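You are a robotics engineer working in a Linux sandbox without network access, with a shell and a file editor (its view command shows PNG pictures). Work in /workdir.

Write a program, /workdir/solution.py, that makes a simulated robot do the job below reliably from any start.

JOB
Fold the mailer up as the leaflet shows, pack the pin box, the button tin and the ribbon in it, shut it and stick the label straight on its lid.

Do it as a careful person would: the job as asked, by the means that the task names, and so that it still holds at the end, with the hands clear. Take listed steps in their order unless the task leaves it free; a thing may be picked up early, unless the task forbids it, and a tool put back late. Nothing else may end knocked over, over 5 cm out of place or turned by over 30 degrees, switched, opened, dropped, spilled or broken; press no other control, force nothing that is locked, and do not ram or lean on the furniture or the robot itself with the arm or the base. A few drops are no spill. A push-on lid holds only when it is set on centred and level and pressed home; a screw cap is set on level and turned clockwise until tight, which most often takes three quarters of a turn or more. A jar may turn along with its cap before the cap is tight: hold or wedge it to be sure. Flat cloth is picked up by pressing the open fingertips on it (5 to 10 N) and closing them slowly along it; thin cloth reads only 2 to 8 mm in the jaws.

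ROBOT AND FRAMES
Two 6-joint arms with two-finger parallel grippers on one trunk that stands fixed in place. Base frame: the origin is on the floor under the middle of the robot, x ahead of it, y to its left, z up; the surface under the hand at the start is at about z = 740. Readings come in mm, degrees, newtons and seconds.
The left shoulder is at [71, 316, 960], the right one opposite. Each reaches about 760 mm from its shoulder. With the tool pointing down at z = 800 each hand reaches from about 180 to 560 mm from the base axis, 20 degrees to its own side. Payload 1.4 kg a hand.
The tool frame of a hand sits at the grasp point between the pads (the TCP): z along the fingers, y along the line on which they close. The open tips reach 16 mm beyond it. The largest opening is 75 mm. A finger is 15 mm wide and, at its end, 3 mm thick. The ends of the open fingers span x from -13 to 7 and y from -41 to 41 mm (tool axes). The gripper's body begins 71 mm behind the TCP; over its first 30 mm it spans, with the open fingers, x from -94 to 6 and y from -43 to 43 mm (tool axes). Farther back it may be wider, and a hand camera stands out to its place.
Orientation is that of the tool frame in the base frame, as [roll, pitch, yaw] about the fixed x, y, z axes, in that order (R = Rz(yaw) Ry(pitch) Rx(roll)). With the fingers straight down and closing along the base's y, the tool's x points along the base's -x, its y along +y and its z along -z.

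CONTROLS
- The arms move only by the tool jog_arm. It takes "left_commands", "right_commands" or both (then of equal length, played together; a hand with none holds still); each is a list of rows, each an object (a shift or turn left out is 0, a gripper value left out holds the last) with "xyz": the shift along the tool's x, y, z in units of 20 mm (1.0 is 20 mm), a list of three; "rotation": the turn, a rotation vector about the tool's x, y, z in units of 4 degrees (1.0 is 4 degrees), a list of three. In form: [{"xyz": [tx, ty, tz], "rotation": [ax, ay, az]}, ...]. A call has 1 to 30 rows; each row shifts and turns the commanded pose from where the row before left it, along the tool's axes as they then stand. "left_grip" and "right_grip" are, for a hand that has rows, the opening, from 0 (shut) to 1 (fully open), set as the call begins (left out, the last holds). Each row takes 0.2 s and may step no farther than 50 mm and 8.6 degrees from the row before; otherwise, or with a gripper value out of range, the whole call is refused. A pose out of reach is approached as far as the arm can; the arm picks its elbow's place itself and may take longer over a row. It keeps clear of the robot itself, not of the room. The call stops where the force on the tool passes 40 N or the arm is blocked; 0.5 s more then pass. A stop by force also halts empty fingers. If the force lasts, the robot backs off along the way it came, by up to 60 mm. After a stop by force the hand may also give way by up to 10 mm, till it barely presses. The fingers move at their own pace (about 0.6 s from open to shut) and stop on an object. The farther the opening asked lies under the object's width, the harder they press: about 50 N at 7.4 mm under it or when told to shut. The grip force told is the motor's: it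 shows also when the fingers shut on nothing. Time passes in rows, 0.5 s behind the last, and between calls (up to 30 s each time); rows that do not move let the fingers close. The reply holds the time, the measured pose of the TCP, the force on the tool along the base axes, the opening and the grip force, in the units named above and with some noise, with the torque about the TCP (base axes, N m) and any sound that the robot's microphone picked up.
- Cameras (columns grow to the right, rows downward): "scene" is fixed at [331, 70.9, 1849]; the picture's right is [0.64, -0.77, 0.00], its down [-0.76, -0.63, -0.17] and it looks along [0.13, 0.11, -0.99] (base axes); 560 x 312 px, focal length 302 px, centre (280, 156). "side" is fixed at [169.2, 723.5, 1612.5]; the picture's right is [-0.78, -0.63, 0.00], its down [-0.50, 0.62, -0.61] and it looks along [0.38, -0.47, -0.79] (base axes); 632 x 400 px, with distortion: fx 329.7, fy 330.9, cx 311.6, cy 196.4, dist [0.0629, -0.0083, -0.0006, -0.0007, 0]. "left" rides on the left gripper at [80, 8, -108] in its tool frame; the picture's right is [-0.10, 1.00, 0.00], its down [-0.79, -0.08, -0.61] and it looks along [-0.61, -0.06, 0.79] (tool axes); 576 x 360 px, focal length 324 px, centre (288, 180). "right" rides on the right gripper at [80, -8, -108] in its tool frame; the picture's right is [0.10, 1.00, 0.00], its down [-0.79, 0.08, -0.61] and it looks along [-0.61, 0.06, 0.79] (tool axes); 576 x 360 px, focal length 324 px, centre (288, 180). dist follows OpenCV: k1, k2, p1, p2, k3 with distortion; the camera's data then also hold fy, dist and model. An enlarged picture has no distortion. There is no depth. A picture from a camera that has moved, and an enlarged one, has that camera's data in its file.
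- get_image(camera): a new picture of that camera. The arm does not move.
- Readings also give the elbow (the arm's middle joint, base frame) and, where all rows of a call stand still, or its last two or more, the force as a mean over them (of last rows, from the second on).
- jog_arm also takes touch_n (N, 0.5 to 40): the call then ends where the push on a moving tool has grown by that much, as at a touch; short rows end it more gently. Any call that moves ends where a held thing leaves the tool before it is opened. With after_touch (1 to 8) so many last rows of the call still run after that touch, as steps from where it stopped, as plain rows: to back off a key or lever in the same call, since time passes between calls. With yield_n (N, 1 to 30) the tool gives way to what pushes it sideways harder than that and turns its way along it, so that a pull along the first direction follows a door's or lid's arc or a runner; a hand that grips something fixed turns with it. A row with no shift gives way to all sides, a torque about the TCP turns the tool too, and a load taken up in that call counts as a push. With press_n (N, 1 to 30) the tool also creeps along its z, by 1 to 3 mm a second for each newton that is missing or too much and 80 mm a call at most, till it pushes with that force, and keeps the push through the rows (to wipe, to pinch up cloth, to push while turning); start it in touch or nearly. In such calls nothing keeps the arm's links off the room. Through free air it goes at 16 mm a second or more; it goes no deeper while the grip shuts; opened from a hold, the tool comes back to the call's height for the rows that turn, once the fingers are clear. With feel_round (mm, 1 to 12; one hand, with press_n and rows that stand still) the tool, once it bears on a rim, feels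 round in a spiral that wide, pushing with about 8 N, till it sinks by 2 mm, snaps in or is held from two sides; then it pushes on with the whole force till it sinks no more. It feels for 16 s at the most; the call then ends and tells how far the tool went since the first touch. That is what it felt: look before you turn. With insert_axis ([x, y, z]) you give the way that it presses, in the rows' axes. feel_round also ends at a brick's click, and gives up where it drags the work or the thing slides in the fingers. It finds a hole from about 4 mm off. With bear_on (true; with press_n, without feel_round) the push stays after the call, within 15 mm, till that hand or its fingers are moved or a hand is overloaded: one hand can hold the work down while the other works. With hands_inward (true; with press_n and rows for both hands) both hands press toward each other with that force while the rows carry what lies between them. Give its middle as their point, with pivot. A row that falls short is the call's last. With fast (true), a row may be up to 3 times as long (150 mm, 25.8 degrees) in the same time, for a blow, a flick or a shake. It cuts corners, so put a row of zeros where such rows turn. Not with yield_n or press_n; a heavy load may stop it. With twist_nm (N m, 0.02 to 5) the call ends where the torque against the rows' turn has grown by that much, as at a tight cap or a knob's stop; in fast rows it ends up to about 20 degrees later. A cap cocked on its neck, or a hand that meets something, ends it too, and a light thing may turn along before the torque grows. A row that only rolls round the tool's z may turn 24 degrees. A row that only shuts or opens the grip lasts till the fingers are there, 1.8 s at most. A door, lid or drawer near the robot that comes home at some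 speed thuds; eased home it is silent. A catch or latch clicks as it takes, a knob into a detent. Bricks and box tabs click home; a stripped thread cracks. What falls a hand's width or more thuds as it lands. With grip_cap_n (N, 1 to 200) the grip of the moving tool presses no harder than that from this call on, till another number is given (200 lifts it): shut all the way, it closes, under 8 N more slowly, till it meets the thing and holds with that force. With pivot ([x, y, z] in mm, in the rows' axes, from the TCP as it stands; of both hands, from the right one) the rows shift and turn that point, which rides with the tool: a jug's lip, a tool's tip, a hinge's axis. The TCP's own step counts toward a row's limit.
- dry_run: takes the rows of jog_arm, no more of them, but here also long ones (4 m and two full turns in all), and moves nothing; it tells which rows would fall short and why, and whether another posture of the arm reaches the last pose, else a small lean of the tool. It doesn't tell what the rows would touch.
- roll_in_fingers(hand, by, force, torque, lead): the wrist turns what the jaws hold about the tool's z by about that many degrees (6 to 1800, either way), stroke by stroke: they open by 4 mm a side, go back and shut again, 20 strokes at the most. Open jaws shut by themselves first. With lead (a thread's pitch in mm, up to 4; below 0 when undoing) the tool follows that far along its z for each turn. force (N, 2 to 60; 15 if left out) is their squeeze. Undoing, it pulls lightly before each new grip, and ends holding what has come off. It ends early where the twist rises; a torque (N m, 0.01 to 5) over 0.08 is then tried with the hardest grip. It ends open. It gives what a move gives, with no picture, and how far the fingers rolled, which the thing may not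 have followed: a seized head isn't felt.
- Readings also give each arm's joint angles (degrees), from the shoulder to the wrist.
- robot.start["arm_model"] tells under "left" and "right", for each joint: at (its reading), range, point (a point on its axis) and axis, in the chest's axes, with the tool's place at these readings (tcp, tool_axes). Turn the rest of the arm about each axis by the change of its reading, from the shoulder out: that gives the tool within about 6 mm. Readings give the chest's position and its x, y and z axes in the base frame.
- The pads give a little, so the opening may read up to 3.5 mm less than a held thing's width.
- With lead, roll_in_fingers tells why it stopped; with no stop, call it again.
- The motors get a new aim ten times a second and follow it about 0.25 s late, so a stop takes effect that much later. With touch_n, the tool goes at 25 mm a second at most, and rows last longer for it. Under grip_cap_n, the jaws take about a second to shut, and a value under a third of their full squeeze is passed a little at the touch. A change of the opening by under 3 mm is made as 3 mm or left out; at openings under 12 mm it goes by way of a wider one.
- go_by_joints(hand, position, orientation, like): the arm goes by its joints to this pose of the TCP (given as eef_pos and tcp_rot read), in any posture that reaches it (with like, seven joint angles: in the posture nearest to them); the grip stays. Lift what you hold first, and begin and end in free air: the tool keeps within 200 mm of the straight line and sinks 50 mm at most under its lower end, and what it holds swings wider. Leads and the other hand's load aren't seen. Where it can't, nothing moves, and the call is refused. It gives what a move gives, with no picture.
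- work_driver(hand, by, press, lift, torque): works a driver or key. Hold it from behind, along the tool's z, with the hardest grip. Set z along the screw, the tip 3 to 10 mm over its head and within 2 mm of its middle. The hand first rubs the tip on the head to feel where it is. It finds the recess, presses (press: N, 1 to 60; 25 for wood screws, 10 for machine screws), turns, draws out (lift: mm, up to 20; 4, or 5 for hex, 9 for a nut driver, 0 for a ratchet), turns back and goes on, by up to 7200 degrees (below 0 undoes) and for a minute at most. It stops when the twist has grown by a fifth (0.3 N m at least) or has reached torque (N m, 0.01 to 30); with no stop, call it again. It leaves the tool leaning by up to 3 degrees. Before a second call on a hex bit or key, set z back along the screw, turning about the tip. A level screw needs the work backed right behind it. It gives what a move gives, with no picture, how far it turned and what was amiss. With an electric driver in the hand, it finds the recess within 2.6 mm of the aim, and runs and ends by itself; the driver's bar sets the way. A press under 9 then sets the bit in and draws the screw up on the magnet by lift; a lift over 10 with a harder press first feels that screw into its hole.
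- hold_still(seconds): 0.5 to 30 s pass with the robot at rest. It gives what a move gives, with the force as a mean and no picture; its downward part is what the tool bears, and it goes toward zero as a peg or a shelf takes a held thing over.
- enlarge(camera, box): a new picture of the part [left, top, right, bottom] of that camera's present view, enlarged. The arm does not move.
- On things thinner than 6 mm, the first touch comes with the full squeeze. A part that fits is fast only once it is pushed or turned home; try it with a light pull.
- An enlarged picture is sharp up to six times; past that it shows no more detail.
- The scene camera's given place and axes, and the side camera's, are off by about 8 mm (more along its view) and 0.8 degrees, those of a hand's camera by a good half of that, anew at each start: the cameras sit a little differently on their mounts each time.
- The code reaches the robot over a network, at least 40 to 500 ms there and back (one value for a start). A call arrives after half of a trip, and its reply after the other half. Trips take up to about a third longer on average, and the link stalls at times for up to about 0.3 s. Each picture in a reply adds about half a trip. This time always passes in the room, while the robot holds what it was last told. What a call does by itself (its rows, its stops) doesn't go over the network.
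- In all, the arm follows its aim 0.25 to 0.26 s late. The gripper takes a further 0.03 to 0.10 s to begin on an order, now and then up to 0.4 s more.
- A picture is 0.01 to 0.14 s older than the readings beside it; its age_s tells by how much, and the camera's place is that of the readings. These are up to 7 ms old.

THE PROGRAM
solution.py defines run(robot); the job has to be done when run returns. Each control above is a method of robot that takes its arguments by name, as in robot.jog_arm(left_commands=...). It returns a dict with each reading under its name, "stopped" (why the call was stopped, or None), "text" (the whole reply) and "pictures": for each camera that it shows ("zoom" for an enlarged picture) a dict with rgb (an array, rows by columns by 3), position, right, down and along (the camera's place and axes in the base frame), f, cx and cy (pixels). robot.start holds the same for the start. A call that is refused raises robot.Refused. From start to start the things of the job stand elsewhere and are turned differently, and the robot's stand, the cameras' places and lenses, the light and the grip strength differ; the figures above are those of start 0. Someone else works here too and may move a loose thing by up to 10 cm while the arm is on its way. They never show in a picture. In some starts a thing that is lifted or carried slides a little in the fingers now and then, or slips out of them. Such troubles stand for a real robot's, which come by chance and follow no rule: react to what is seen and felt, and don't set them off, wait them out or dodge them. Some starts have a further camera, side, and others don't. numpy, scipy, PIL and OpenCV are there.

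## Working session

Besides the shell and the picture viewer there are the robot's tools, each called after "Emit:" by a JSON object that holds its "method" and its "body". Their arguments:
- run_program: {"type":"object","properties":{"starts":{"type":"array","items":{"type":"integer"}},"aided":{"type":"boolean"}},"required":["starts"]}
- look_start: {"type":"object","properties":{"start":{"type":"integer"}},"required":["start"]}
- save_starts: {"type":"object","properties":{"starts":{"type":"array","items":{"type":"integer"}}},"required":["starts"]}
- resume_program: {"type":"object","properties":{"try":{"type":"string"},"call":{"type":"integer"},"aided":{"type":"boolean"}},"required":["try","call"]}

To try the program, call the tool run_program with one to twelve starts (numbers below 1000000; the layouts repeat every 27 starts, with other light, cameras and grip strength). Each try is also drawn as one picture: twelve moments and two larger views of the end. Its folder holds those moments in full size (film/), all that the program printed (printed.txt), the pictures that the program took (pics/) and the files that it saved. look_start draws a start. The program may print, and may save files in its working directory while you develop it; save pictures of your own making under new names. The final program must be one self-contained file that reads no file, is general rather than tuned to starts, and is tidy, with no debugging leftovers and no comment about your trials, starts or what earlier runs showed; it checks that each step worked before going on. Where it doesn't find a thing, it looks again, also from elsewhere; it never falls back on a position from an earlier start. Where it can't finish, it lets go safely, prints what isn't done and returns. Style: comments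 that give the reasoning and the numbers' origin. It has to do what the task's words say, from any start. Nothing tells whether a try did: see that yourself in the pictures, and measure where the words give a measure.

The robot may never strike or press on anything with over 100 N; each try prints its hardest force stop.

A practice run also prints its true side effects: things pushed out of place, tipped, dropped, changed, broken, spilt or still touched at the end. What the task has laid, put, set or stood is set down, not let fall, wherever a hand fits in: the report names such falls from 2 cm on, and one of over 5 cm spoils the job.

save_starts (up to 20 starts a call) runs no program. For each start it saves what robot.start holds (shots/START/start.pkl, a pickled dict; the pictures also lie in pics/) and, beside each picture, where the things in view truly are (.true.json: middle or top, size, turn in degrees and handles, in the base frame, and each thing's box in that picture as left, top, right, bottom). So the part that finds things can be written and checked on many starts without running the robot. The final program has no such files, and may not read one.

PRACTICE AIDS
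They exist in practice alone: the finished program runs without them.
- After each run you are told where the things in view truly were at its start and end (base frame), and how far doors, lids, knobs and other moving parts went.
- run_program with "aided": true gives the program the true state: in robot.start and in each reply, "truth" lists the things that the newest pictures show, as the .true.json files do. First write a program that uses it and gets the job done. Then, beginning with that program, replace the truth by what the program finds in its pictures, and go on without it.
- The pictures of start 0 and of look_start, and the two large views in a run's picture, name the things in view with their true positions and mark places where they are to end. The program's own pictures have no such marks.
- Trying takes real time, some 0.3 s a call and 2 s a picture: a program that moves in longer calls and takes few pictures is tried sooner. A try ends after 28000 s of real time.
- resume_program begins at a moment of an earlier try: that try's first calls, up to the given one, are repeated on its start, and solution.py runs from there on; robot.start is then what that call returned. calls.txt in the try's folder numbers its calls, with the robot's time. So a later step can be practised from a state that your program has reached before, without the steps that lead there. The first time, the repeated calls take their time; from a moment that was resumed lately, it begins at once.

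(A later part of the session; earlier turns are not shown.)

```bash
cd /workdir && cat src/work.py
```

```text
# ---------------------------------------------------------------------------------------------- strokes
# A stroke is written for the mailer's right side, in its frame, and mirrored for the left. Each comes in several
# variants (mostly ways to lean the hand), and the one is taken that the arm reaches with the most room.

def lean(toward, tilt, camera):
    """Tool axes: fingers down, the camera's side at one heading, and then the hand leaned toward another."""
    return turn(way(toward + 90), tilt) @ axes(-Z, x=way(camera))


class Key:
    """One moment of a stroke. The inner face of one fingertip (finger: its side of the tool's y) is at point."""

    def __init__(self, point, R, width, finger=0, push=(0, 0, 0), angles=None):
        self.point, self.R, self.width, self.finger, self.push, self.angles = vec(*point), R, width, finger, vec(*push), angles or {}
        self.behind = 0                         # how far behind the fingertips the push acts
        self.carried = np.eye(4)                # where the hand has taken the mailer by then

    def moved(self, by, **changes):
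        key = copy.copy(self)
        key.__dict__.update(changes, point=self.point + by)
        return key

    def back(self, mm):
        return self.moved(-mm * self.R[:, 2], push=0 * Z)

    def placed(self, M, side):
        """The pose between the fingertips, the push, and where on the tool that acts."""
        M, flip, contact = M @ self.carried, vec(side, 1, 1), self.finger * self.width / 2 * Y
        T = pose(flip * (self.point - self.R @ contact), flip[:, None] * self.R * vec(1, side, 1))
        return M @ T, M[:3, :3] @ (flip * self.push), side * contact - self.behind * Z


class Stroke:
    """A variant of a stroke for one arm. make(**how) gives its keys; cost ranks it among the others."""

    def __init__(self, arm, side, make, how, cost, touch):
        self.arm, self.side, self.make, self.how, self.cost, self.touch = arm, side, make, how, cost, [on_side(name, side) for name in touch]
        self.shapes = []

    def keys(self):
        return self.make(**self.how)

    def revise(self, **how):
        self.keys = self.make(**self.how | how)

    def like(self, other):
        A, B = (stroke.keys[1].placed(np.eye(4), stroke.side)[0] for stroke in (self, other))
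        return self.arm is other.arm and np.less(gap(A, B), (9, 5)).all()


def variants(arms, make, touch, side=None, **ranges):
    """Strokes for all combinations of the ranges {name: {value: cost}}; side is each arm's own unless given."""
    return [Stroke(arm, side or arm.side, make, dict(zip(ranges, values)), sum(r[v] for r, v in zip(ranges.values(), values)), touch)
            for arm in arms for values in itertools.product(*ranges.values())]


def around(best, step, below, above, cost=1.0):
    return {best + i * step: cost * abs(i) ** 1.3 for i in range(-below, above + 1)}


def crowding(spare):
    """Cost of having little room: none from 10 mm on, and steep where the margins are used up."""
    return 0.4 * max(0, 10 - spare) + 2 * max(0, -spare)


SWINGS = (40, -70, -35, 0)
NO_PLAN = (np.inf,)     # a plan is its score, the lower the better, followed by its strokes


def best_of(plans):
    return min(plans, key=lambda plan: plan[0], default=NO_PLAN)


def strokes_of(plan):
    if plan is NO_PLAN:
        raise NoRoom('the hands have no room for it')
    note(f'{plan[0]:.1f}', *plan[1:]) #dev
    return plan[1:]


class Bench:
    """The robot, the mailer and the things around it."""

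    def __init__(self, body):
        self.body, self.mailer, self.table = body, Mailer(HANDIEST), None      # where to aim the cameras till it is seen
        self.ground = TABLE + 90                # the hands stay above this till the things on the table have been found
        self.wall = -380                        # in y; the room's wall is close on the right, but beyond the trunk and the table
        self.things, self.packed = {}, {}       # those that are packed are kept in the mailer's frame
        self.holder = None                      # the stroke of a hand that has the mailer in its jaws
        self.tolerance = np.inf                 # by how much a plan's score may exceed that on an empty table
        self.latest, self.failed = None, []     # the stroke under way, and those that came to grief
        self.missed = None                      # where a hand has just failed to see what it came for

    def supposing(self, M=None, angles=None, **changes):
        """A copy to plan with, in which the mailer stands at M or has these angles."""
        other = copy.copy(self)
        other.__dict__.update(changes, mailer=Mailer(self.mailer.M if M is None else M, self.mailer.angles).folded(angles))
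        return other

    def angle(self, name, side=1):
        return self.mailer.angles[on_side(name, side)]

    def expect(self, angles, side=1):
        self.mailer = self.mailer.folded(angles, side)

    def where(self, name):
        """A thing's pose when it was last seen, or None."""
        return self.mailer.M @ self.packed[name].T if name in self.packed else self.things[name].T if name in self.things else None

    def note_item(self, name, T):
        """An item has been seen at T; None while it is in a hand."""
        self.things.pop(name, None)
        self.packed.pop(name, None)
        if T is not None and on_card(T):
            self.packed[name] = Thing(inv(self.mailer.M) @ T, ITEMS[name], 0)
        elif T is not None:
            self.things[name] = Thing(T, ITEMS[name], 6)

    def on_top(self, x, y):
        return cv2.pointPolygonTest(self.table, (x, y), False) > 0

    def clearance(self):
        """A function that tells how near balls of these radii come to the things on the table, up to 80 mm."""
        things = cKDTree(np.vstack([0 * Z] + [thing.points for thing in self.things.values()]))
        return lambda pts, radii=0: (np.minimum(things.query(pts, distance_upper_bound=80)[0], 80) - radii).min()

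    def space(self, mailer, touch=(), other=None):
        packed = {name: apply(mailer.M, thing.points) for name, thing in self.packed.items()}
        return Space({name: thing.points for name, thing in self.things.items()} | packed, mailer, self.ground, self.wall, touch, other)

    # ------------------------------------------------------------------ planning

    def examine(self, stroke, least):
        """Find the stroke's postures and the room that they leave; give up once it is under least."""
        arm, stroke.shapes, spare, q = stroke.arm, [], np.inf, None
        stroke.why = {} #dev
        for key in stroke.keys:
            T, push, contact = key.placed(self.mailer.M, stroke.side)
            q, left = arm.solve(T) if q is None else arm.follow(T, q)
            spare = min(spare, arm.slack(q) - 3 * left)
            why(stroke, reach=arm.slack(q) - 3 * left) #dev
            if spare >= least and np.linalg.norm(push) > 2:
                # The robot checks the posture that it is aimed at, which under a push lies far from the true one.
                aimed = arm.strained(q, push, contact)
                stroke.shapes.append(Shape(arm, aimed - arm.bend(aimed), key.width))
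                spare = min(spare, stroke.shapes[-1].from_trunk() - 8, 2 * arm.room(aimed))
                why(stroke, aimtrunk=stroke.shapes[-1].from_trunk() - 8, aim=2 * arm.room(aimed)) #dev
            if spare >= least:
                stroke.shapes.append(Shape(arm, q, key.width))
                mailer = self.mailer.folded(key.angles, stroke.side).carried(key.carried)
                margins = self.space(mailer, stroke.touch).margins(stroke.shapes[-1])
                spare = min(spare, *margins.values())
                why(stroke, **margins) #dev
            if spare < least:
                break
        return spare

    def ranked(self, strokes, beside, count=1):
        """Plans for the best few of the strokes, while the other arm passes through the shapes beside[arm]."""
        found = []
        for stroke in sorted(strokes, key=lambda stroke: stroke.cost):
            limit = found[count - 1][0] if len(found) >= count else 60
            if stroke.cost >= limit:
                break
            least = max(-6, np.interp(limit - stroke.cost, [0, 4, 52], [10, 0, -20]))      # the inverse of crowding
            spare = self.examine(stroke, least)
            for other in beside.get(stroke.arm, ()):
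                if spare >= least:
                    spare = min([shape.from_arm(other) - 8 for shape in stroke.shapes] + [spare])
                    why(stroke, arm=min([shape.from_arm(other) - 8 for shape in stroke.shapes])) #dev
            if spare >= least:
                found = sorted(found + [(stroke.cost + crowding(spare) + 6 * sum(map(stroke.like, self.failed)), stroke)], key=lambda plan: plan[0])
        return found[:count]

    def plan(self, strokes):
        """The best of the strokes, with the other arm at rest."""
        return best_of(self.ranked(strokes, {self.body.other(arm): [Shape(arm, self.lookout(arm), 75)] for arm in self.body.arms}))

    def plan_pair(self, strokes, helpers):
        """One of the strokes, and one of helpers(other arm) to go with it."""
        best = NO_PLAN
        for score, stroke in self.ranked(strokes, {}, 4):
            if score < best[0] - 2:
                other = self.body.other(stroke.arm)
                best = best_of([best] + [(score + extra, stroke, helper) for extra, helper in self.ranked(helpers(other), {other: stroke.shapes})])
        return best

    # ------------------------------------------------------------------ free air

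    def travel(self, arm, q, width, load=0, blocked=()):
        """To the posture q, clear of everything known. Empty jaws go to width on the way."""
        arm.load = load
        try:
            other = self.body.other(arm)
            rows = self.space(self.mailer, other=Shape(other, other.aim_q, other.width)).route(arm, q, (arm.width, width), blocked)
        finally:
            arm.load = 0
        start, first = arm.aim_q, len(rows) if load else len(rows) // 2 * (abs(width - 75 * arm.grip) > 1)
        try:
            self.body.play({arm: rows[:first]})
            if not load:
                arm.grip = width / 75
                self.body.play({arm: rows[first:]}, grip_cap_n=200)
        except Trouble:     # it met something unseen, so only the way that it came is known to be clear
            reached = np.argmin([sweep(row - arm.q) for row in rows])
            self.body.play({arm: rows[:reached][::-1] + [start]})
            if len(blocked) > 1 or sweep(rows[reached] - q) < 50:
                raise
            self.travel(arm, q, width, load, (*blocked, rows[reached]))

    def approach(self, stroke, load=0):
        """To the stroke's first key."""
        key, self.latest = stroke.keys[0], stroke
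        q, left = stroke.arm.solve(key.placed(self.mailer.M, stroke.side)[0])
        if left > 8:
            raise Trouble(f'the {stroke.arm.name} arm cannot reach its work')
        self.travel(stroke.arm, q, key.width, load)

    def lookout(self, arm):
        """High and to its own side, where an arm hides little from above and its camera sees the walls end on."""
        y = max(0.6 * self.mailer.M[1, 3] - 490 * arm.side, self.wall + 65)
        return arm.watching(apply(self.mailer.M, (0, 30, 50)), vec(290, y, 1040))

    def parks(self, arm, *swings):
        """Postures with the hand drawn in high and swung inward by so many degrees, as far as there is room."""
        def roomy(q):
            margins = self.space(self.mailer).margins(Shape(arm, q, 75))
            return min(margins.values()) > 5 and (q[0] >= 0 or margins['wall'] > 80)     # the wall may run askew beside the trunk
        return list(filter(roomy, [vec(swing, -15, 105, 82, 90, 0) for swing in swings]))

    def rest(self, *arms):
        for arm in arms:
            q = self.lookout(arm)
            if sweep(q - arm.aim_q) > 45 or arm.grip < 1:
                self.travel(arm, q, 75)

    def back_off(self):
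        """After a mishap: end every push, open the jaws a little and draw the hands back, the one that holds last."""
        holder, self.holder = self.holder, None
        for arm in sorted(self.body.arms, key=lambda arm: bool(holder) and arm is holder.arm):
            if arm.now[2, 3] < TABLE + 215:
                for rise in (0.3, 1, 3, 30):        # back along the fingers, or more steeply where the trunk is in that way
                    rows = [arm.q]
                    for mm in (0, 0, 0, 15, 30, 45, 60):
                        rows.append(arm.follow(shifted(arm.now, mm * unit(rise * Z - arm.now[:3, 2])), rows[-1], lever=60)[0])
                    if Shape(arm, rows[-1], arm.width).from_trunk() > 12:
                        break
                arm.push = np.zeros(3)
                with contextlib.suppress(Trouble):
                    self.body.play({arm: rows[:3]})
                    arm.grip = min(1, (arm.width + 14 * (arm.width > 1)) / 75)
                    self.body.play({arm: rows})

    # ------------------------------------------------------------------ looking

    def see(self, cameras, loose=(), others=()):
        """Fit the mailer to new pictures; others are further likely states. Gives how far it was off, and how well it fits."""
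        guesses = [self.mailer.folded(angles) for angles in ({}, *others)]
        pics = [self.body.close_up(camera, np.vstack([guess.points(PANELS) for guess in guesses])) for camera in cameras]
        self.mailer, share = RIM.search(guesses, pics, loose)
        surveyed(self, guesses, loose, pics, share) #dev
        return np.dot(gap(self.mailer.M, guesses[0].M), (1, 2)), share

    def survey(self, loose=(), others=()):
        """Look at the mailer from above and from both sides, till it is where the cameras were aimed."""
        for _ in range(4):
            self.rest(*self.body.arms)
            angles = self.mailer.angles
            off, share = self.see(('scene', 'left', 'right'), loose, others)
            if off < 40 and share > 0.2:
                return
            self.mailer = Mailer(self.mailer.M, angles)
            if share <= 0.2:        # any crease may have been bent, but for those that the tabs have locked
                locked = min(self.angle('right wall top', side) for side in (1, -1)) > 70
                loose = [name for name in RIM.names[1:] if not locked or 'lid' in name or 'flap' in name]
        raise Trouble('the mailer cannot be made out')

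    def hidden(self, T, eye):
        """Does the mailer stand between the eye and a thing at T? Its points lie 8 mm apart."""
        rim = T[:3, 3] + np.array([22 * way(deg) + 12 * Z for deg in range(0, 360, 45)])
        sight = rim + np.arange(0, 250, 4)[:, None, None] * unit(eye - T[:3, 3])
        return cKDTree(self.mailer.points(PANELS)).query(sight, distance_upper_bound=7)[0].min() < 7

    def overlook(self, arm, T):
        """Bring the hand's camera nearly over T. False if it finds no clear view."""
        space, target = self.space(self.mailer), T[:3, 3]
        for dx, dy, dz in itertools.product((-30, 20, -80, -140, 60), (0, -60, 60), (330, 280)):
            q = arm.watching(target, target + (dx, arm.side * dy, dz))
            camera, there = arm.tool(q) @ arm.mount, Shape(arm, q, 75)
            if (unit(apply(inv(camera), target))[2] > cos(22) and not self.hidden(T, camera[:3, 3]) and min(space.margins(there).values()) > 15
                    and self.make_way(self.body.other(arm), lambda shape: shape.from_arm(there) > 60)):
                self.travel(arm, q, 75)
                self.body.wait()
                return True
        return False

    def viewpoints(self, T=None, thorough=True):
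        """Names of cameras to try, one after the other, with the arms put elsewhere in between; first for a thing at T."""
        if T is None:
            yield 'scene'
        else:
            # Into the mailer a hand sees much better: the walls' shadows and the lamp's glare do not blur the outlines.
            if not on_card(T) and not self.hidden(T, self.body.overhead[:3, 3]):
                self.uncover(T[:3, 3])
                yield 'scene'
            for arm in sorted(self.body.arms, key=lambda arm: arm.side * T[1, 3]):
                with contextlib.suppress(Trouble):
                    yield from [arm.name] * self.overlook(arm, T)
        for swing in SWINGS * thorough:
            for arm in self.body.arms:
                with contextlib.suppress(Trouble):
                    for q in self.parks(arm, swing):
                        self.travel(arm, q, 75)
            self.body.wait()
            yield from ('scene', 'left', 'right')

    def make_way(self, arm, clear):
        """Take the arm aside, unless its shape is clear already. False if it is clear nowhere."""
        for q in [arm.aim_q, self.lookout(arm)] + self.parks(arm, *SWINGS[::-1]):
            if clear(Shape(arm, q, 75)):
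                if q is not arm.aim_q:
                    self.travel(arm, q, 75)
                return True
        return False

    def uncover(self, point):
        """Let the scene camera see the point."""
        for arm in self.body.arms:
            self.make_way(arm, lambda shape: not shape.hides(point, self.body.overhead[:3, 3]))

    def standing(self, name, T):
        """The pose T, at the height of what the thing would lie on there."""
        def over(F, size):
            return (np.abs(apply(inv(F), T[:3, 3])[:2]) < vec(*size[:2]) / 2).all()
        on_board = 'board' not in self.things or over(self.things['board'].T, SIZES['board'])
        height = SIZES['feeder'][2] if name == 'label' else CARD if over(self.mailer.M, (186, 98)) else SIZES['board'][2] * on_board
        return shifted(on_table(*T[:2, 3], heading(T[:, 0])), height * Z)

    def inspect(self, name, camera, T, reach=14, sway=90, expected=True):
        """The thing's pose if a close-up shows it near T and in T's plane, else None."""
        pic = self.body.close_up(camera, T[None, :3, 3], max(SIZES[name]) / 2 + reach + 15)
        # In glare or deep shadow only the shape is left, which does not tell the tin from the ribbon.
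        for look in [None] + ['any change'] * (name in ITEMS and not on_card(T) and (expected or name == 'pin box')):
            outline = Outline(name, pic, T, look)
            x, score = outline.refine(np.zeros(3), reach, sway)
            inspected(self, name, camera, outline, x, score) #dev
            if score > outline.surely - EXPECTED * expected:
                return outline.placed(x)

    def confirm(self, name, T):
        """A second look, with nothing in the way: what shows between the parts of an arm can pass for a thing."""
        seen = T
        for camera in self.viewpoints(T, thorough=False):
            seen = self.inspect(name, camera, T)
            if seen is not None:
                break
        return seen

    def find(self, name, likely=None, thorough=True):
        """A thing's pose: where it is likely to be, or else anywhere on the table or in the mailer."""
        def places(camera):
            if likely is not None:
                yield likely
            pic = self.body.look(camera)
            areas = [(self.standing(name, on_table(0, 0, 0)) @ pose(520 * X), (350, 750))]
            for F, reach in [(self.standing(name, self.mailer.M), (70, 35))] * (name in ITEMS) + areas:
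                outline = Outline(name, pic, F)
                yield from map(outline.placed, outline.candidates(*reach))

        others = [T for T in map(self.where, set(ITEMS) - {name}) if T is not None]
        for camera in self.viewpoints(likely if likely is None else self.standing(name, likely), thorough):
            for place in places(camera):
                # The outline of one item can be taken for another's.
                if place is likely or all(np.hypot(*(place - T)[:2, 3]) > 25 for T in others):
                    T = self.inspect(name, camera, self.standing(name, place), expected=place is likely)
                    if T is not None and place is not likely:
                        T = self.confirm(name, T)
                    if T is not None:
                        return T
        raise Trouble(f'the {name} is nowhere to be seen')

    def last_look(self, name, arm, T):
        """A thing's pose as the hand sees it that is about to take it at T. Someone may have moved it meanwhile."""
        seen = self.inspect(name, arm.name, T, 10, 12)
        missed, self.missed = self.missed, T if seen is None else None
        # If it was missed here before and has been found in the same place since, only this camera's view is poor.
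        if seen is None and (missed is None or gap(missed, T)[0] > 5):
            raise Moved(f'the {name} was moved')
        return T if seen is None else seen

    def begin(self, stroke, load=0):
        """To the stroke's first key, with the other arm out of the way. Someone may have moved the mailer meanwhile."""
        other, planned = self.body.other(stroke.arm), self.mailer
        self.rest(other)
        self.approach(stroke, load)
        off, _ = self.see(('scene', other.name))
        self.mailer = Mailer(self.mailer.M, planned.angles)
        if off > 10:
            raise Moved('the mailer was moved')
        self.mailer = planned

    # ------------------------------------------------------------------ at the work

    def rows(self, stroke, keys, mm=15, deg=6, fewest=1):
        """Motor angles and pushes along straight lines through the keys."""
        arm, self.latest = stroke.arm, stroke
        rows, A, q, push = [], arm.aim, arm.aim_q, arm.push
        for key in keys:
            B, next_push, arm.contact = key.placed(self.mailer.M, stroke.side)
            d, a = gap(A, B)
            n = int(max(d / mm, a / deg, np.linalg.norm(next_push - push) / 5, fewest) * 0.999) + 1
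            for t in np.arange(1, n + 1) / n:
                q, left = arm.follow(between(A, B, t), q)
                if left > 0.5:
                    q, left = arm.follow(between(A, B, t), q, lever=50)     # at a joint's end the hand leans a little instead
                if left > 8:
                    raise Trouble(f'the {arm.name} arm cannot reach its work')
                rows.append(np.r_[q, push + t * (next_push - push)])
            A, push = B, next_push
        return rows

    def go(self, stroke, *keys, mm=15, deg=6, squeeze=0, **options):
        """Through the keys in steps of that size, with the jaws as the first has them."""
        rows = self.rows(stroke, keys, mm, deg)
        stroke.arm.grip = max(0, keys[0].width - squeeze) / 75
        self.body.play({stroke.arm: rows}, **options)

    def poise(self, stroke, *keys, **options):
        """As go, but ending in free air and as exactly as the joints allow."""
        self.go(stroke, *keys, **options)
        self.body.settle(stroke.arm)

    def pinch(self, stroke, key):
        """Shut the jaws on card, which they read as 2 to 2.6 mm."""
        self.go(stroke, key, key, key, squeeze=CARD)
        if not 1 < stroke.arm.width < 6:
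            raise Trouble(f'the {stroke.arm.name} jaws missed the card')

    def insist(self, stroke, *keys, within=3, **options):
        """As go, against card that pushes back: at each key the push grows till the fingertip is there. True if it is."""
        extra = np.zeros(3)
        for key in keys:
            for _ in range(6):
                self.go(stroke, *[key.moved(0, push=key.push + extra)] * 2, mm=8, **options)
                frame = self.mailer.M[:3, :3] * vec(stroke.side, 1, 1)
                miss = (key.point - self.fingertip(stroke, key.finger)) * vec(0, 1, 1)
                if np.linalg.norm(miss) < within:
                    break
                extra += 0.8 * stroke.arm.force_for(frame @ miss) @ frame
                extra /= max(1, np.linalg.norm(extra) / 8)
            peek(self, f'{_} {key.point} {key.push + extra}', stroke, key.finger) #dev
            if np.linalg.norm(miss) > 3 * within:
                return False
        return True

    def fingertip(self, stroke, finger=0):
        """Where a fingertip is, in the stroke's own frame."""
        p = apply(stroke.arm.now, stroke.side * finger * stroke.arm.width / 2 * Y)
        return apply(inv(self.mailer.M), p) * vec(stroke.side, 1, 1)

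    def follow_holder(self):
        """The mailer goes where the hand that holds it goes."""
        held, now = self.holder.keys[3].placed(np.eye(4), self.holder.side)[0], self.holder.arm.now
        yaw = heading((now @ inv(held))[:, 1]) - 90
        self.mailer = Mailer(on_table(*(now[:3, 3] - turn(Z, yaw) @ held[:3, 3])[:2], yaw), self.mailer.angles)

    @contextlib.contextmanager
    def gripped(self, stroke):
        """One hand holds a panel meanwhile. The stroke's keys: above, around it, shut, and pressing down."""
        above, around_it, shut, upright = stroke.keys[:4]
        self.begin(stroke)
        self.poise(stroke, around_it)
        self.pinch(stroke, shut)
        self.holder = stroke
        self.go(stroke, upright, squeeze=CARD)
        peek(self, f'held {upright.point}', stroke) #dev
        if abs(self.fingertip(stroke)[2] - upright.point[2]) > 11:
            raise Trouble(f'the {stroke.arm.name} jaws have no proper hold')
        self.expect(upright.angles)
        self.follow_holder()
        yield
        self.follow_holder()
        self.go(stroke, stroke.keys[2], squeeze=CARD)
        self.go(stroke, *[stroke.keys[1]] * 2, stroke.keys[0])
        self.holder = None
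        self.expect(stroke.keys[0].angles)

    @contextlib.contextmanager
    def pressed(self, *strokes):
        """One hand or both press the mailer down meanwhile. A stroke's keys: above, near, in touch, and pressing."""
        for stroke, start in zip(strokes, (self.begin, self.approach)):
            start(stroke)
            self.poise(stroke, stroke.keys[1])
            # By degrees: fingertips that slip off an edge under the whole force hit the table hard.
            touch, press = stroke.keys[2:4]
            for share in (0.3, 0.6, 1):
                self.go(stroke, *[touch] * (share < 0.5), press.moved(0, push=share * press.push), mm=4)
                if self.fingertip(stroke)[2] < touch.point[2] - 7:
                    raise Trouble(f'the {stroke.arm.name} fingertips found no hold')
            peek(self, f'holds {touch.point}', stroke) #dev
        yield
        self.body.play({stroke.arm: self.rows(stroke, stroke.keys[2::-1]) for stroke in strokes})
```

```bash
cd /workdir && cat src/move.py src/main.py src/pack.py
```

```text
# ---------------------------------------------------------------------------------------------- holding and moving the mailer

LID_TOP = 62.0          # height of the shut lid
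DICE = np.random.default_rng(0)
EFFORT = 5              # by how much a plan's score has to gain for a move of the mailer to be worth it


def along(key, D):
    return [key.moved(0, carried=between(np.eye(4), D, t)) for t in np.linspace(0, 1, 4)]


def carrying(keys, D):
    """The keys of a grip; if it takes the mailer along by D, also those of that way and of letting go."""
    return keys if D is None else keys + along(keys[3], D) + [key.moved(0, carried=D) for key in keys[1::-1]]


def by_front_wall(bench, arm, D=None, force=9):
    """The jaws take the front wall from above, stand it upright and press the mailer down by it, or take it along by D."""
    wall = PANELS['front wall']

    def make(u, tilt, rest=bench.angle('front wall')):
        def at(deg, width, force=0):
            point = apply(about(wall.hinge, wall.axis, deg), (u, -88, CARD / 2))
            return Key(point, turn(wall.axis, deg - 90) @ lean(0, tilt, 0), width, push=-force * Z, angles={'front wall': deg})
        # Steeply: fingers that came along their own length would rub on a side wall and push the mailer away.
        above = at(rest, 36).moved(turn(wall.axis, rest - 90) @ vec(12, 0, 45))
        return carrying([above, at(rest, 36), at(rest, CARD), at(90, CARD, force)], D)

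    return variants([arm], make, ['front wall'], u=around(55, 10, 3, 1), tilt=around(42, 8, 4, 0, 2 if D is None else 0.5))


def lid_frame(lid, flap=0, wall=90):
    """The tuck flap's frame; with the flap straight, that is the lid's too."""
    return functools.reduce(np.dot, [about(PANELS[name].hinge, PANELS[name].axis, deg) for name, deg in (('back wall', wall), ('lid', lid), ('tuck flap', flap))])


def by_flap(u, v, slant, lid, flap, wall=90):
    """The jaws hold the flap from its free edge, slanting to their own side, their tips at u, v of the flat blank."""
    F = lid_frame(lid, flap, wall)
    return Key(apply(F, (u, v, CARD / 2)), F[:3, :3] @ axes(-way(90 - slant), way(-slant)), CARD, angles={'back wall': wall, 'lid': lid, 'tuck flap': flap})


def by_lid(bench, arm, lid, force, D=None):
    """As by_front_wall, but the jaws reach over the straight flap down to the lid, and hold that at this angle."""
    def make(u, slant):
        shut = by_flap(u, 195, slant, rest, 0, wall)
        opened = shut.moved(0, width=40)
        return carrying([opened.back(85), opened, shut, by_flap(u, 195, slant, lid, 0).moved(0, push=-force * Z)], D)

    rest, wall = bench.angle('lid'), bench.angle('back wall')
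    return variants([arm], make, ['lid', 'tuck flap'], u=around(55, 10, 2, 1), slant=around(25, 10, 2, 4, 0.3))


def on_side_wall(arm, force=17):
    """Shut fingers press on the top of a side wall, leaning away from the lid's wing. Their edge lies aslant, as that top is narrow."""
    def make(v, toward, tilt):
        down = Key((91, v, 64 + 3 * sin(tilt)), lean(toward, tilt, toward - 90), 0).moved(-3 * cos(tilt) * X)
        return [down.back(45).moved(10 * Z), down.moved(6 * Z), down, down.moved(0, push=-force * Z, angles={'lid': 60})]

    return variants([arm], make, list(PANELS), v=around(-20, 12, 1, 1), toward=around(-24, 12, 0, 2), tilt=around(45, 8, 1, 1))


def by_pressing(bench, D, arms, places, height, force):
    """Two fingertips press on level card and take it along by D: they grip it twice as well as the table does."""
    def make(u, toward, tilt):
        R = lean(toward, tilt, toward)
        down = Key((u, -8, height + 6 * abs(R[2, 0])), R, 56, angles={'floor': 0})
        keys = [down.back(45).moved((10 + bench.angle('floor')) * Z, angles={}), down.moved(8 * Z), down, down.moved(0, push=-force * Z)]
        shift = apply(D, down.point) - down.point
        dragging = down.moved(0, push=force * (0.45 * shift / max(np.linalg.norm(shift), 10) - Z))
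        return keys + along(dragging, D) + [key.moved(0, carried=D) for key in keys[::-3]]

    headings = {base + off: abs(off) / 10 for base in (0, 180) for off in (0, -20, 20, -40, 40)}
    tilts = around(30, 15, 2, 1) if height > CARD else around(0, 15, 1, 2)      # on the lid, two hands have to lean apart
    return variants(arms, make, ['lid'] * (height > CARD), side=1, u=places, toward=headings, tilt=tilts)


def plan_move(bench, D):
    arms, shut = bench.body.arms, bench.angle('lid') > 80
    if bench.angle('front wall') > 50 and not shut:
        plans = [bench.plan([stroke for arm in arms for stroke in by_front_wall(bench, arm, D, 1)])]
        if plans[0][0] > 10 and bench.angle('tuck flap') < 20:      # the lid is the softer handle, but easier to reach
            plans.append(bench.plan([stroke for arm in arms for stroke in by_lid(bench, arm, bench.angle('lid'), 1, D)]))
        return best_of(plans)
    end, height = (64, LID_TOP) if shut else (124, CARD)

    def own_end(arm):
        return by_pressing(bench, D, [arm], {end * arm.side: 0}, height, 7)

    # One hand alone hardly turns the mailer about itself, so it takes the end that has farther to go.
    ways = {u: np.linalg.norm(apply(D, u * X) - u * X) for u in (end, -end)}
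    alone = {u: 20 - 10 * far / max(ways.values()) for u, far in ways.items()}
    return best_of([bench.plan_pair(own_end(arms[0]), own_end), bench.plan(by_pressing(bench, D, arms, alone, height, 10))])


def move_toward(bench, goal):
    """One leg of the way; pressing fingertips slip by a fifth of it, and must stay on their panel."""
    M, walled = bench.mailer.M, bench.angle('front wall') > 50 and bench.angle('lid') <= 80
    most = 1 / max(1, *np.divide(gap(M, goal), (220, 45) if walled else (110, 35)))
    for share in (most, 0.6 * most, 0.3 * most):
        D = inv(M) @ between(M, goal, share)
        _, *strokes = plan_move(bench, D)
        if strokes:
            break
    else:
        raise Trouble('no hand has room to move the mailer')
    note(f'move {goal[:2, 3].round()} {heading(goal[:, 0]):.0f} x{share:.1f}', *strokes) #dev
    # Briskly: the back wall sinks by most of a degree for each second of sliding.
    if walled:
        with bench.gripped(strokes[0]):
            bench.go(strokes[0], *strokes[0].keys[5:8], squeeze=CARD, mm=40, deg=8)
    else:
        with bench.pressed(*strokes):
            count = int(np.dot(gap(np.eye(4), D), (1, 2.2)) / 50) + 1       # the same for both hands, to keep them in step
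            bench.body.play({stroke.arm: bench.rows(stroke, stroke.keys[4:9], 40, 8, count) for stroke in strokes})
            bench.mailer = bench.mailer.carried(D)
        bench.mailer = Mailer(between(M, goal, 0.85 * share), bench.mailer.angles)


def likely_places(bench, strokes):
    """Poses that the mailer can be slid to, first those that promise room for strokes like these (planned at HANDIEST)."""
    M, room = bench.mailer.M, bench.clearance()
    card = apply(inv(M), bench.mailer.points(PANELS))
    feet = cv2.convexHull(np.float32(card[(card[:, 2] < 25) & (card[:, 1] > -90), :2]))[:, 0]
    parts = [np.c_[shape.points()] for stroke in strokes for shape in stroke.shapes]
    hands = np.unique(12 * np.round(np.vstack(parts + [np.r_[HANDIEST[:3, 3], 0]]) / 12), axis=0)
    hands = hands[hands[:, 2] - hands[:, 3] < TABLE + 110]

    def awkward(T):
        off = np.r_[T[:2, 3] - HANDIEST[:2, 3], heading(T[:, 0]) + 90] / (45, 170, 22)
        spare = room(apply(T @ inv(HANDIEST), hands[:, :3]), hands[:, 3]) - 15
        return off @ off + np.dot(gap(M, T), (1 / 100, 1 / 35)) + min(0.3 * crowding(spare), 9) + 0.3 * max(0, 22 - room(apply(T, card)))

    offset = DICE.uniform(-1, 1, 3) * (15, 15, 7.5)     # so that a second search tries other places
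    grid = [on_table(*x + offset) for x in itertools.product(range(305, 486, 30), range(-280, 321, 30), range(-135, -44, 15))]
    for T in sorted((T for T in grid if room(apply(T, card)) > 12), key=awkward):
        tightest = min(18, room(apply(M, card)) - 2, room(apply(T, card)) - 2)
        if (all(room(apply(between(M, T, t), card)) > tightest for t in np.arange(0.1, 1, 0.1))
                and all(bench.on_top(*apply(T, (*foot, 0))[:2]) for foot in feet)):
            yield T


def make_room(bench, plan):
    """The strokes of plan(bench). The mailer is moved first if they would have much more room elsewhere."""
    here = plan(bench)
    free = plan(bench.supposing(HANDIEST, things={})) if here[0] > EFFORT else here
    if here[0] >= free[0] + EFFORT:
        look_around(bench)
        here = plan(bench)
    for tolerance in (bench.tolerance, np.inf):
        if here[0] < free[0] + EFFORT:
            break
        least, goal = here[0] - EFFORT, None
        for n, T in enumerate(likely_places(bench, free[1:])):
            least, goal = best_of([(least, goal), (plan(bench.supposing(T))[0], T)])
            if least < free[0] + np.interp(n, [0, 12, 150], [1, 7, 18]) or n > 150:
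                break
        print(f'  here {here[0]:.1f} free {free[0]:.1f} best {least:.1f} after', locals().get('n')) #dev
        if (here[0] if goal is None else least) > free[0] + tolerance:
            return strokes_of(NO_PLAN)
        if goal is None:
            break
        left = np.inf
        while left > 1:
            move_toward(bench, goal)
            bench.survey()
            before, left = left, np.divide(gap(bench.mailer.M, goal), (20, 6)).max()
            if left > before - 0.4:
                break
        here = plan(bench)
        if here[0] < least + EFFORT:
            break
    return strokes_of(here)


class Step:
    """One thing to achieve: plan finds its strokes, do makes them, and done judges by what was seen afterwards."""
    tries = 4
    after = ()          # steps that have to come first
    needs = ()          # steps that are made good first, if they no longer hold
    loose = ()          # creases that may have any angle afterwards
    others = ()         # how several creases lie if it fails

    def __init__(self, bench, what):
        self.bench, self.what, self.made = bench, what, 0

    def attempt(self):
        self.do(*make_room(self.bench, self.plan))

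    def look(self):
        self.bench.survey(self.loose, self.others)

    def recover(self):
        for last in (False, True):
            try:
                self.bench.back_off()
                self.look()
                return look_around(self.bench)
            except Trouble:
                if last:
                    raise

    def achieve(self):
        why, self.made = 'it did not stay', 0
        for _ in range(self.tries + 3):
            if self.done() or self.made >= self.tries:
                break
            for step in self.needs:
                step.achieve()
            announce(self) #dev
            self.bench.latest = None
            try:
                self.attempt()
                self.look()
                self.made += 1
            except Trouble as trouble:
                print('  TROUBLE', trouble, whence(trouble)) #dev
                why = trouble
                if not isinstance(trouble, Moved):
                    self.made += 1
                    self.bench.failed += filter(None, [self.bench.latest])
                if self.bench.latest or not isinstance(trouble, NoRoom):
                    self.recover()
                if isinstance(trouble, NoRoom):
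                    raise
        if not self.done():
            raise Trouble(f'could not {self.what} ({why})')


# ---------------------------------------------------------------------------------------------- the job

def leaflet(bench):
    """The steps, in the leaflet's order."""
    left, right = bench.body.arms
    # The back wall comes first, or the lid's weight tips the blank over; and once more, as it has to stand by itself.
    walls = [FoldWall(bench, 'back wall', 76, 66), FoldWall(bench, 'front wall', 64, 54), FoldWall(bench, 'back wall', 84, 79)]
    edges = {arm: LiftEdge(bench, SIDE_PANELS[2], -28, arm.side) for arm in (right, left)}      # best before the front wall is in the way
    ears = {arm: [FoldEar(bench, arm, 'right front ear'), FoldEar(bench, arm, 'right back ear')] for arm in edges}
    raising, rolling = {arm: RaiseSide(bench, arm) for arm in (left, right)}, {arm: RollSide(bench, arm) for arm in edges}
    packing = [Pack(bench, name) for name in SLOTS]
    closing = [FoldWing(bench, right), FoldWing(bench, left), FoldFlap(bench, 'fold the tuck flap'), Shut(bench, 'shut the lid'),
               LayLabel(bench, 'lay the label on the lid'), PressLabel(bench, 'stick the label down straight')]
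    closing[0].needs = packing      # the last item may have pushed the first
    for arm in edges:
        chain = [*walls, *ears[arm], raising[arm], rolling[arm], *packing, *closing]
        for first, second in [*zip(chain, chain[1:]), (walls[0], edges[arm]), (edges[arm], raising[arm])]:
            second.after += (first,)
    return [walls[0], *edges.values(), *walls[1:], *ears[right], *ears[left], *raising.values(), *rolling.values(), *packing, *closing]


def advance(bench, steps):
    """Achieves the first step; or, if that has no room yet, one at the mailer's other end, which makes the mailer shorter."""
    ready = [step for step in steps if not set(step.after) & set(steps)]
    for bench.tolerance, choice in ((9, ready[:1]), (11, ready), (np.inf, 3 * ready)):
        for step in choice:
            with contextlib.suppress(NoRoom):
                step.achieve()
                return steps.remove(step)
    raise Trouble(f'there is no room to {steps[0].what}')


def run(robot):
    robot = Counting(robot); to_log() #dev
    robot.start = pickle.load(open('/workdir/runs/' + RESUME, 'rb'))['start'] if RESUME else robot.start #dev
    bench = Bench(Body(robot))
    bench, first = begin_dev(bench, robot) #dev
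    steps = leaflet(bench)
    steps = steps[max(0, first):STOP] #dev
    try:
        get_ready(bench)
        while steps:
            checkpoint(bench, steps) #dev
            advance(bench, steps)
        checkpoint(bench, steps) #dev
        print('Done: the mailer is folded, packed, shut and labelled.')
    except (Trouble, robot.Refused) as trouble:
        print(f'Stopped: {trouble}.\nNot done:', ', '.join(dict.fromkeys(step.what for step in steps)))
        with contextlib.suppress(Trouble, robot.Refused):
            bench.back_off()
            bench.rest(*bench.body.arms)


# ---------------------------------------------------------------------------------------------- packing

# In a zigzag (u, v), which leaves room for the fingertips between them and 10 mm for the lid's wings at the ends.
SLOTS = {'pin box': (51, -1), 'button tin': (-2, 19), 'ribbon': (-46, -7)}
GENTLE = 9              # N; several times what these things weigh, and far from denting them


def clasp(foot, toward, tilt, width, roll=0):
    """The jaws around a thing whose foot is at this place, their tips 2 mm above what it stands on."""
    point = (2 + 6 * sin(abs(tilt))) * Z + (2 - 6 * sin(tilt)) * way(toward)
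    R = turn(way(toward), roll)
    return Key(foot + R @ point + width / 2 * sin(abs(roll)) * Z, R @ lean(toward, tilt, toward), width)


def tilt_inside(v):
    """Only a hand that leans over the front wall by about this much fits in between that wall and the lid."""
    return 34.5 + 0.45 * v


def out_of_mailer(key):
    return 90 * unit(1.4 * Z - key.R[:, 2])


def put_keys(key, out):
    return [key.moved(out), key.moved(0.6 * out), key.moved(0.25 * out), key] + [key.moved(t * out, width=key.width + 6) for t in (0, 0.5, 1)]


class Pack(Step):
    """Takes an item into the mailer. If it cannot be gripped as that needs, it is first set down nearer by and turned."""
    tries = 6

    def __init__(self, bench, name):
        super().__init__(bench, 'pack the ' + name)
        self.name, self.size, self.likely, self.tidied = name, ITEMS[name], {}, 0
        self.round = self.size[0] == self.size[1]

    def done(self):
        """In the mailer, and neither where the wings and the flap come down nor in the way of the next item."""
        if self.name not in self.bench.packed:
            return False
        T = self.bench.packed[self.name].T
        half = vec(*self.size) / 2 if self.round else np.abs(T[:3, :3]) @ self.size / 2
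        clear = abs(T[0, 3]) + half[0] < 74 and T[1, 3] - half[1] > -39
        in_place = (np.abs(T[:2, 3] - SLOTS[self.name]) < (8, 14)).all() or len(self.bench.packed) == len(ITEMS)
        return clear and in_place or self.tidied >= 3

    def look(self):
        super().look()
        find_items(self.bench, **self.likely)
        self.likely = {}

    def taken(self, place):
        return any(np.hypot(*thing.T[:2, 3] - place) < 22 for name, thing in self.bench.packed.items() if name != self.name)

    def picks(self, bench, arms, tilts, turns):
        def make(turned, tilt):
            T = inv(bench.mailer.M) @ self.bench.where(self.name)
            key = clasp(T[:3, 3], heading(T[:, 0]) + turned, tilt, self.size[turned % 180 == 0])
            opened = key.moved(0, width=min(75, key.width + 24))
            return [opened.moved(45 * Z), opened.moved(22 * Z), opened, key, key.moved(45 * Z)]

        turns = range(0, 360, 15) if self.round else turns
        return variants(arms, make, [self.name, 'board'], side=1, turned=dict.fromkeys(turns, 0), tilt=tilts)

    def puts_in_mailer(self, arm):
        """Near a side wall the hand leans away from that too, as the fingers thicken upward; the thing then lands on its
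        edge and settles by 5 mm. Where no place on the floor is left, it goes on top of the others."""
        def make(place, tilt, roll):
            roll += place[0] / 4
            key = clasp(vec(*place, CARD + self.size[2] * self.taken(place)), -90 - roll / 3, tilt_inside(place[1]) + tilt, self.size[1], roll)
            return put_keys(key, out_of_mailer(key))

        places = [(u + du, v + dv) for u, v in SLOTS.values() for du, dv in ((0, 0), (-3, 0), (3, 0), (0, -4), (0, 3))]
        places = {place: np.hypot(*vec(*place) - SLOTS[self.name]) ** 0.5 + 12 * self.taken(place) for place in places if abs(place[0]) + self.size[1] / 2 < 72}
        return variants([arm], make, [self.name], side=1, place=places, tilt=around(0, 3, 1, 1, 0.3), roll=around(0, 3, 1, 1))

    def puts_on_table(self, pick):
        """To a free place between the thing and the mailer, and turned so that it can be taken as packing needs it."""
        bench, M = self.bench, self.bench.mailer.M
        start = apply(inv(M), bench.where(self.name)[:3, 3]) * vec(1, 1, 0)
        taken = np.vstack([thing.points for other, thing in bench.things.items() if other != self.name] + [bench.mailer.points(PANELS)])
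        spots = [t * start + (1 - t) * vec(np.sign(start[0]) * u, 0, 0) for t in (0.1, 0.3, 0.5) for u in (150, 200, 250, 320)]
        spots = {tuple(spot): 0 for spot in spots if np.linalg.norm((taken - apply(M, spot))[:, :2], axis=1).min() > 55}

        def make(spot, toward):
            return put_keys(clasp(vec(*spot), toward, pick.how['tilt'], pick.keys[3].width), 40 * Z)

        towards = around(-90, 20, 4, 4) if pick.how['turned'] % 180 == 0 else {-140: 0, -40: 0, -160: 1, -20: 1}
        return variants([pick.arm], make, [self.name], side=1, spot=spots, toward=towards)

    def plan_tidying(self, bench):
        """No finger fits between a wall and an item that is too near it, so shut ones press on its top and draw it along."""
        start = bench.packed[self.name].T[:2, 3]
        shift = min((slot - start for slot in SLOTS.values()), key=lambda shift: np.hypot(*shift) + 100 * self.taken(start + shift))
        ahead = unit((*shift, 0.1))

        def make(tilt, roll):
            top, roll = vec(*start, CARD + self.size[2] - 2) + 9 * self.round * ahead, roll + start[0] / 4
            on_it = clasp(top, -90 - roll / 3, tilt_inside(start[1] + shift[1] / 2) + tilt, 0, roll)
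            drawing, there = on_it.moved(0, push=1.8 * ahead - 4 * Z), on_it.moved((*shift, 8))
            return [on_it.moved(out_of_mailer(on_it)), on_it.moved(8 * Z), on_it.moved(0, push=-4 * Z), drawing, *[drawing.moved((*shift, 0))] * 2,
                    there.moved(-8 * Z, push=-2 * Z), there, there.moved(out_of_mailer(on_it))]

        strokes = variants(bench.body.arms, make, list(ITEMS), side=1, tilt=around(0, 5, 2, 1, 0.3), roll=around(0, 5, 1, 1))
        return bench.plan_pair(strokes, functools.partial(on_side_wall, force=8))

    def tidy(self, stroke, holder):
        self.tidied += 1
        with self.bench.pressed(holder):
            self.bench.approach(stroke)
            self.bench.poise(stroke, stroke.keys[1])
            self.bench.go(stroke, *stroke.keys[2:], mm=5)
        self.likely = {self.name: self.bench.mailer.M @ shifted(self.bench.packed[self.name].T, stroke.keys[4].point - stroke.keys[3].point)}

    def attempt(self):
        def direct(arm, bench):
            return bench.plan(self.picks(bench, [arm], around(tilt_inside(SLOTS[self.name][1]), 5, 3, 3, 1.5), (0, 180)))

        def putting(supposed):
            """The mailer may be moved for that, but not into the way of the taking."""
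            plan = supposed.plan(self.puts_in_mailer(arm))
            return NO_PLAN if plan[0] < np.inf and supposed.things and direct(arm, supposed)[0] > score + EFFORT else plan

        def anyhow(bench):
            return self.picks(bench, bench.body.arms, around(18, 6, 6, 6, 0.3), (0, 90, 180, 270))

        bench = self.bench
        if self.name in bench.packed:
            return self.tidy(*make_room(bench, self.plan_tidying))
        if not bench.packed and not self.made:
            find_items(bench)
        if bench.plan(anyhow(bench))[0] > 12:
            make_room(bench, lambda supposed: supposed.plan(anyhow(supposed)))
        # An arm that reaches far across the other's side has little strength and aim left.
        across = bench.where(self.name)[1, 3] / 60
        score, arm = best_of([(direct(arm, bench)[0] + max(0, arm.side * across), arm) for arm in bench.body.arms])
        staged = NO_PLAN
        if score > 12:
            for first, pick in bench.ranked(anyhow(bench), {}, 3):
                staged = best_of([staged] + [(12 + first + second, pick, put) for second, put in bench.ranked(self.puts_on_table(pick), {})])
        if staged[0] < score:
            note('staged', *staged[1:]) #dev
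            return self.do(*staged[1:])
        put, = make_room(bench, putting)
        self.do(*strokes_of(direct(arm, bench)), put)

    def do(self, pick, put):
        bench, arm = self.bench, pick.arm
        bench.rest(bench.body.other(arm))
        bench.approach(pick)
        bench.body.settle(arm)
        T = bench.where(self.name)
        self.likely = {self.name: T}
        seen = bench.last_look(self.name, arm, T)
        # From so low the camera judges well what lies across its view, but not how far off it is.
        across = unit(arm.now[:3, 1] * vec(1, 1, 0))
        T = shifted(T, across * ((seen - T)[:3, 3] @ across))
        bench.note_item(self.name, T)
        pick.revise()
        _, near, around_it, shut, up = pick.keys
        bench.poise(pick, near)
        bench.go(pick, around_it, mm=8)
        bench.go(pick, *[shut] * 7, squeeze=75, grip_cap_n=GENTLE)
        if abs(arm.width - shut.width + 1) > 4:
            raise Trouble(f'the jaws missed the {self.name}')
        bench.go(pick, up, squeeze=75)
        bench.note_item(self.name, None)
        self.likely = {self.name: put.keys[3].placed(bench.mailer.M, 1)[0] @ inv(shut.placed(bench.mailer.M, 1)[0]) @ T}
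        planned = bench.mailer
        try:
            bench.begin(put, load=1)
        except Trouble:
            # Back to where it came from, rather than let it fall.
            pick.keys = [key.moved(0, carried=inv(bench.mailer.M) @ planned.M) for key in put_keys(shut, up.point - shut.point)]
            bench.approach(pick, load=1)
            self.set_down(pick)
            raise
        self.set_down(put)

    def set_down(self, put):
        bench, keys = self.bench, put.keys
        for key in keys[1:3]:
            if put.arm.width < 8:
                raise Trouble(f'the {self.name} slipped out of the jaws')
            bench.poise(put, key, squeeze=75)
        bench.go(put, *[keys[3].moved(-2 * Z, push=-1.5 * Z)] * 2, mm=6, squeeze=75)
        peek(bench, f'down {keys[3].point}', put) #dev
        bench.go(put, *[keys[4].moved(-2 * Z, push=-1.5 * Z)] * 3, *keys[5:])
```

```bash
cd /workdir && cat /tmp/dry_all.txt
```

```text
(no output)
```

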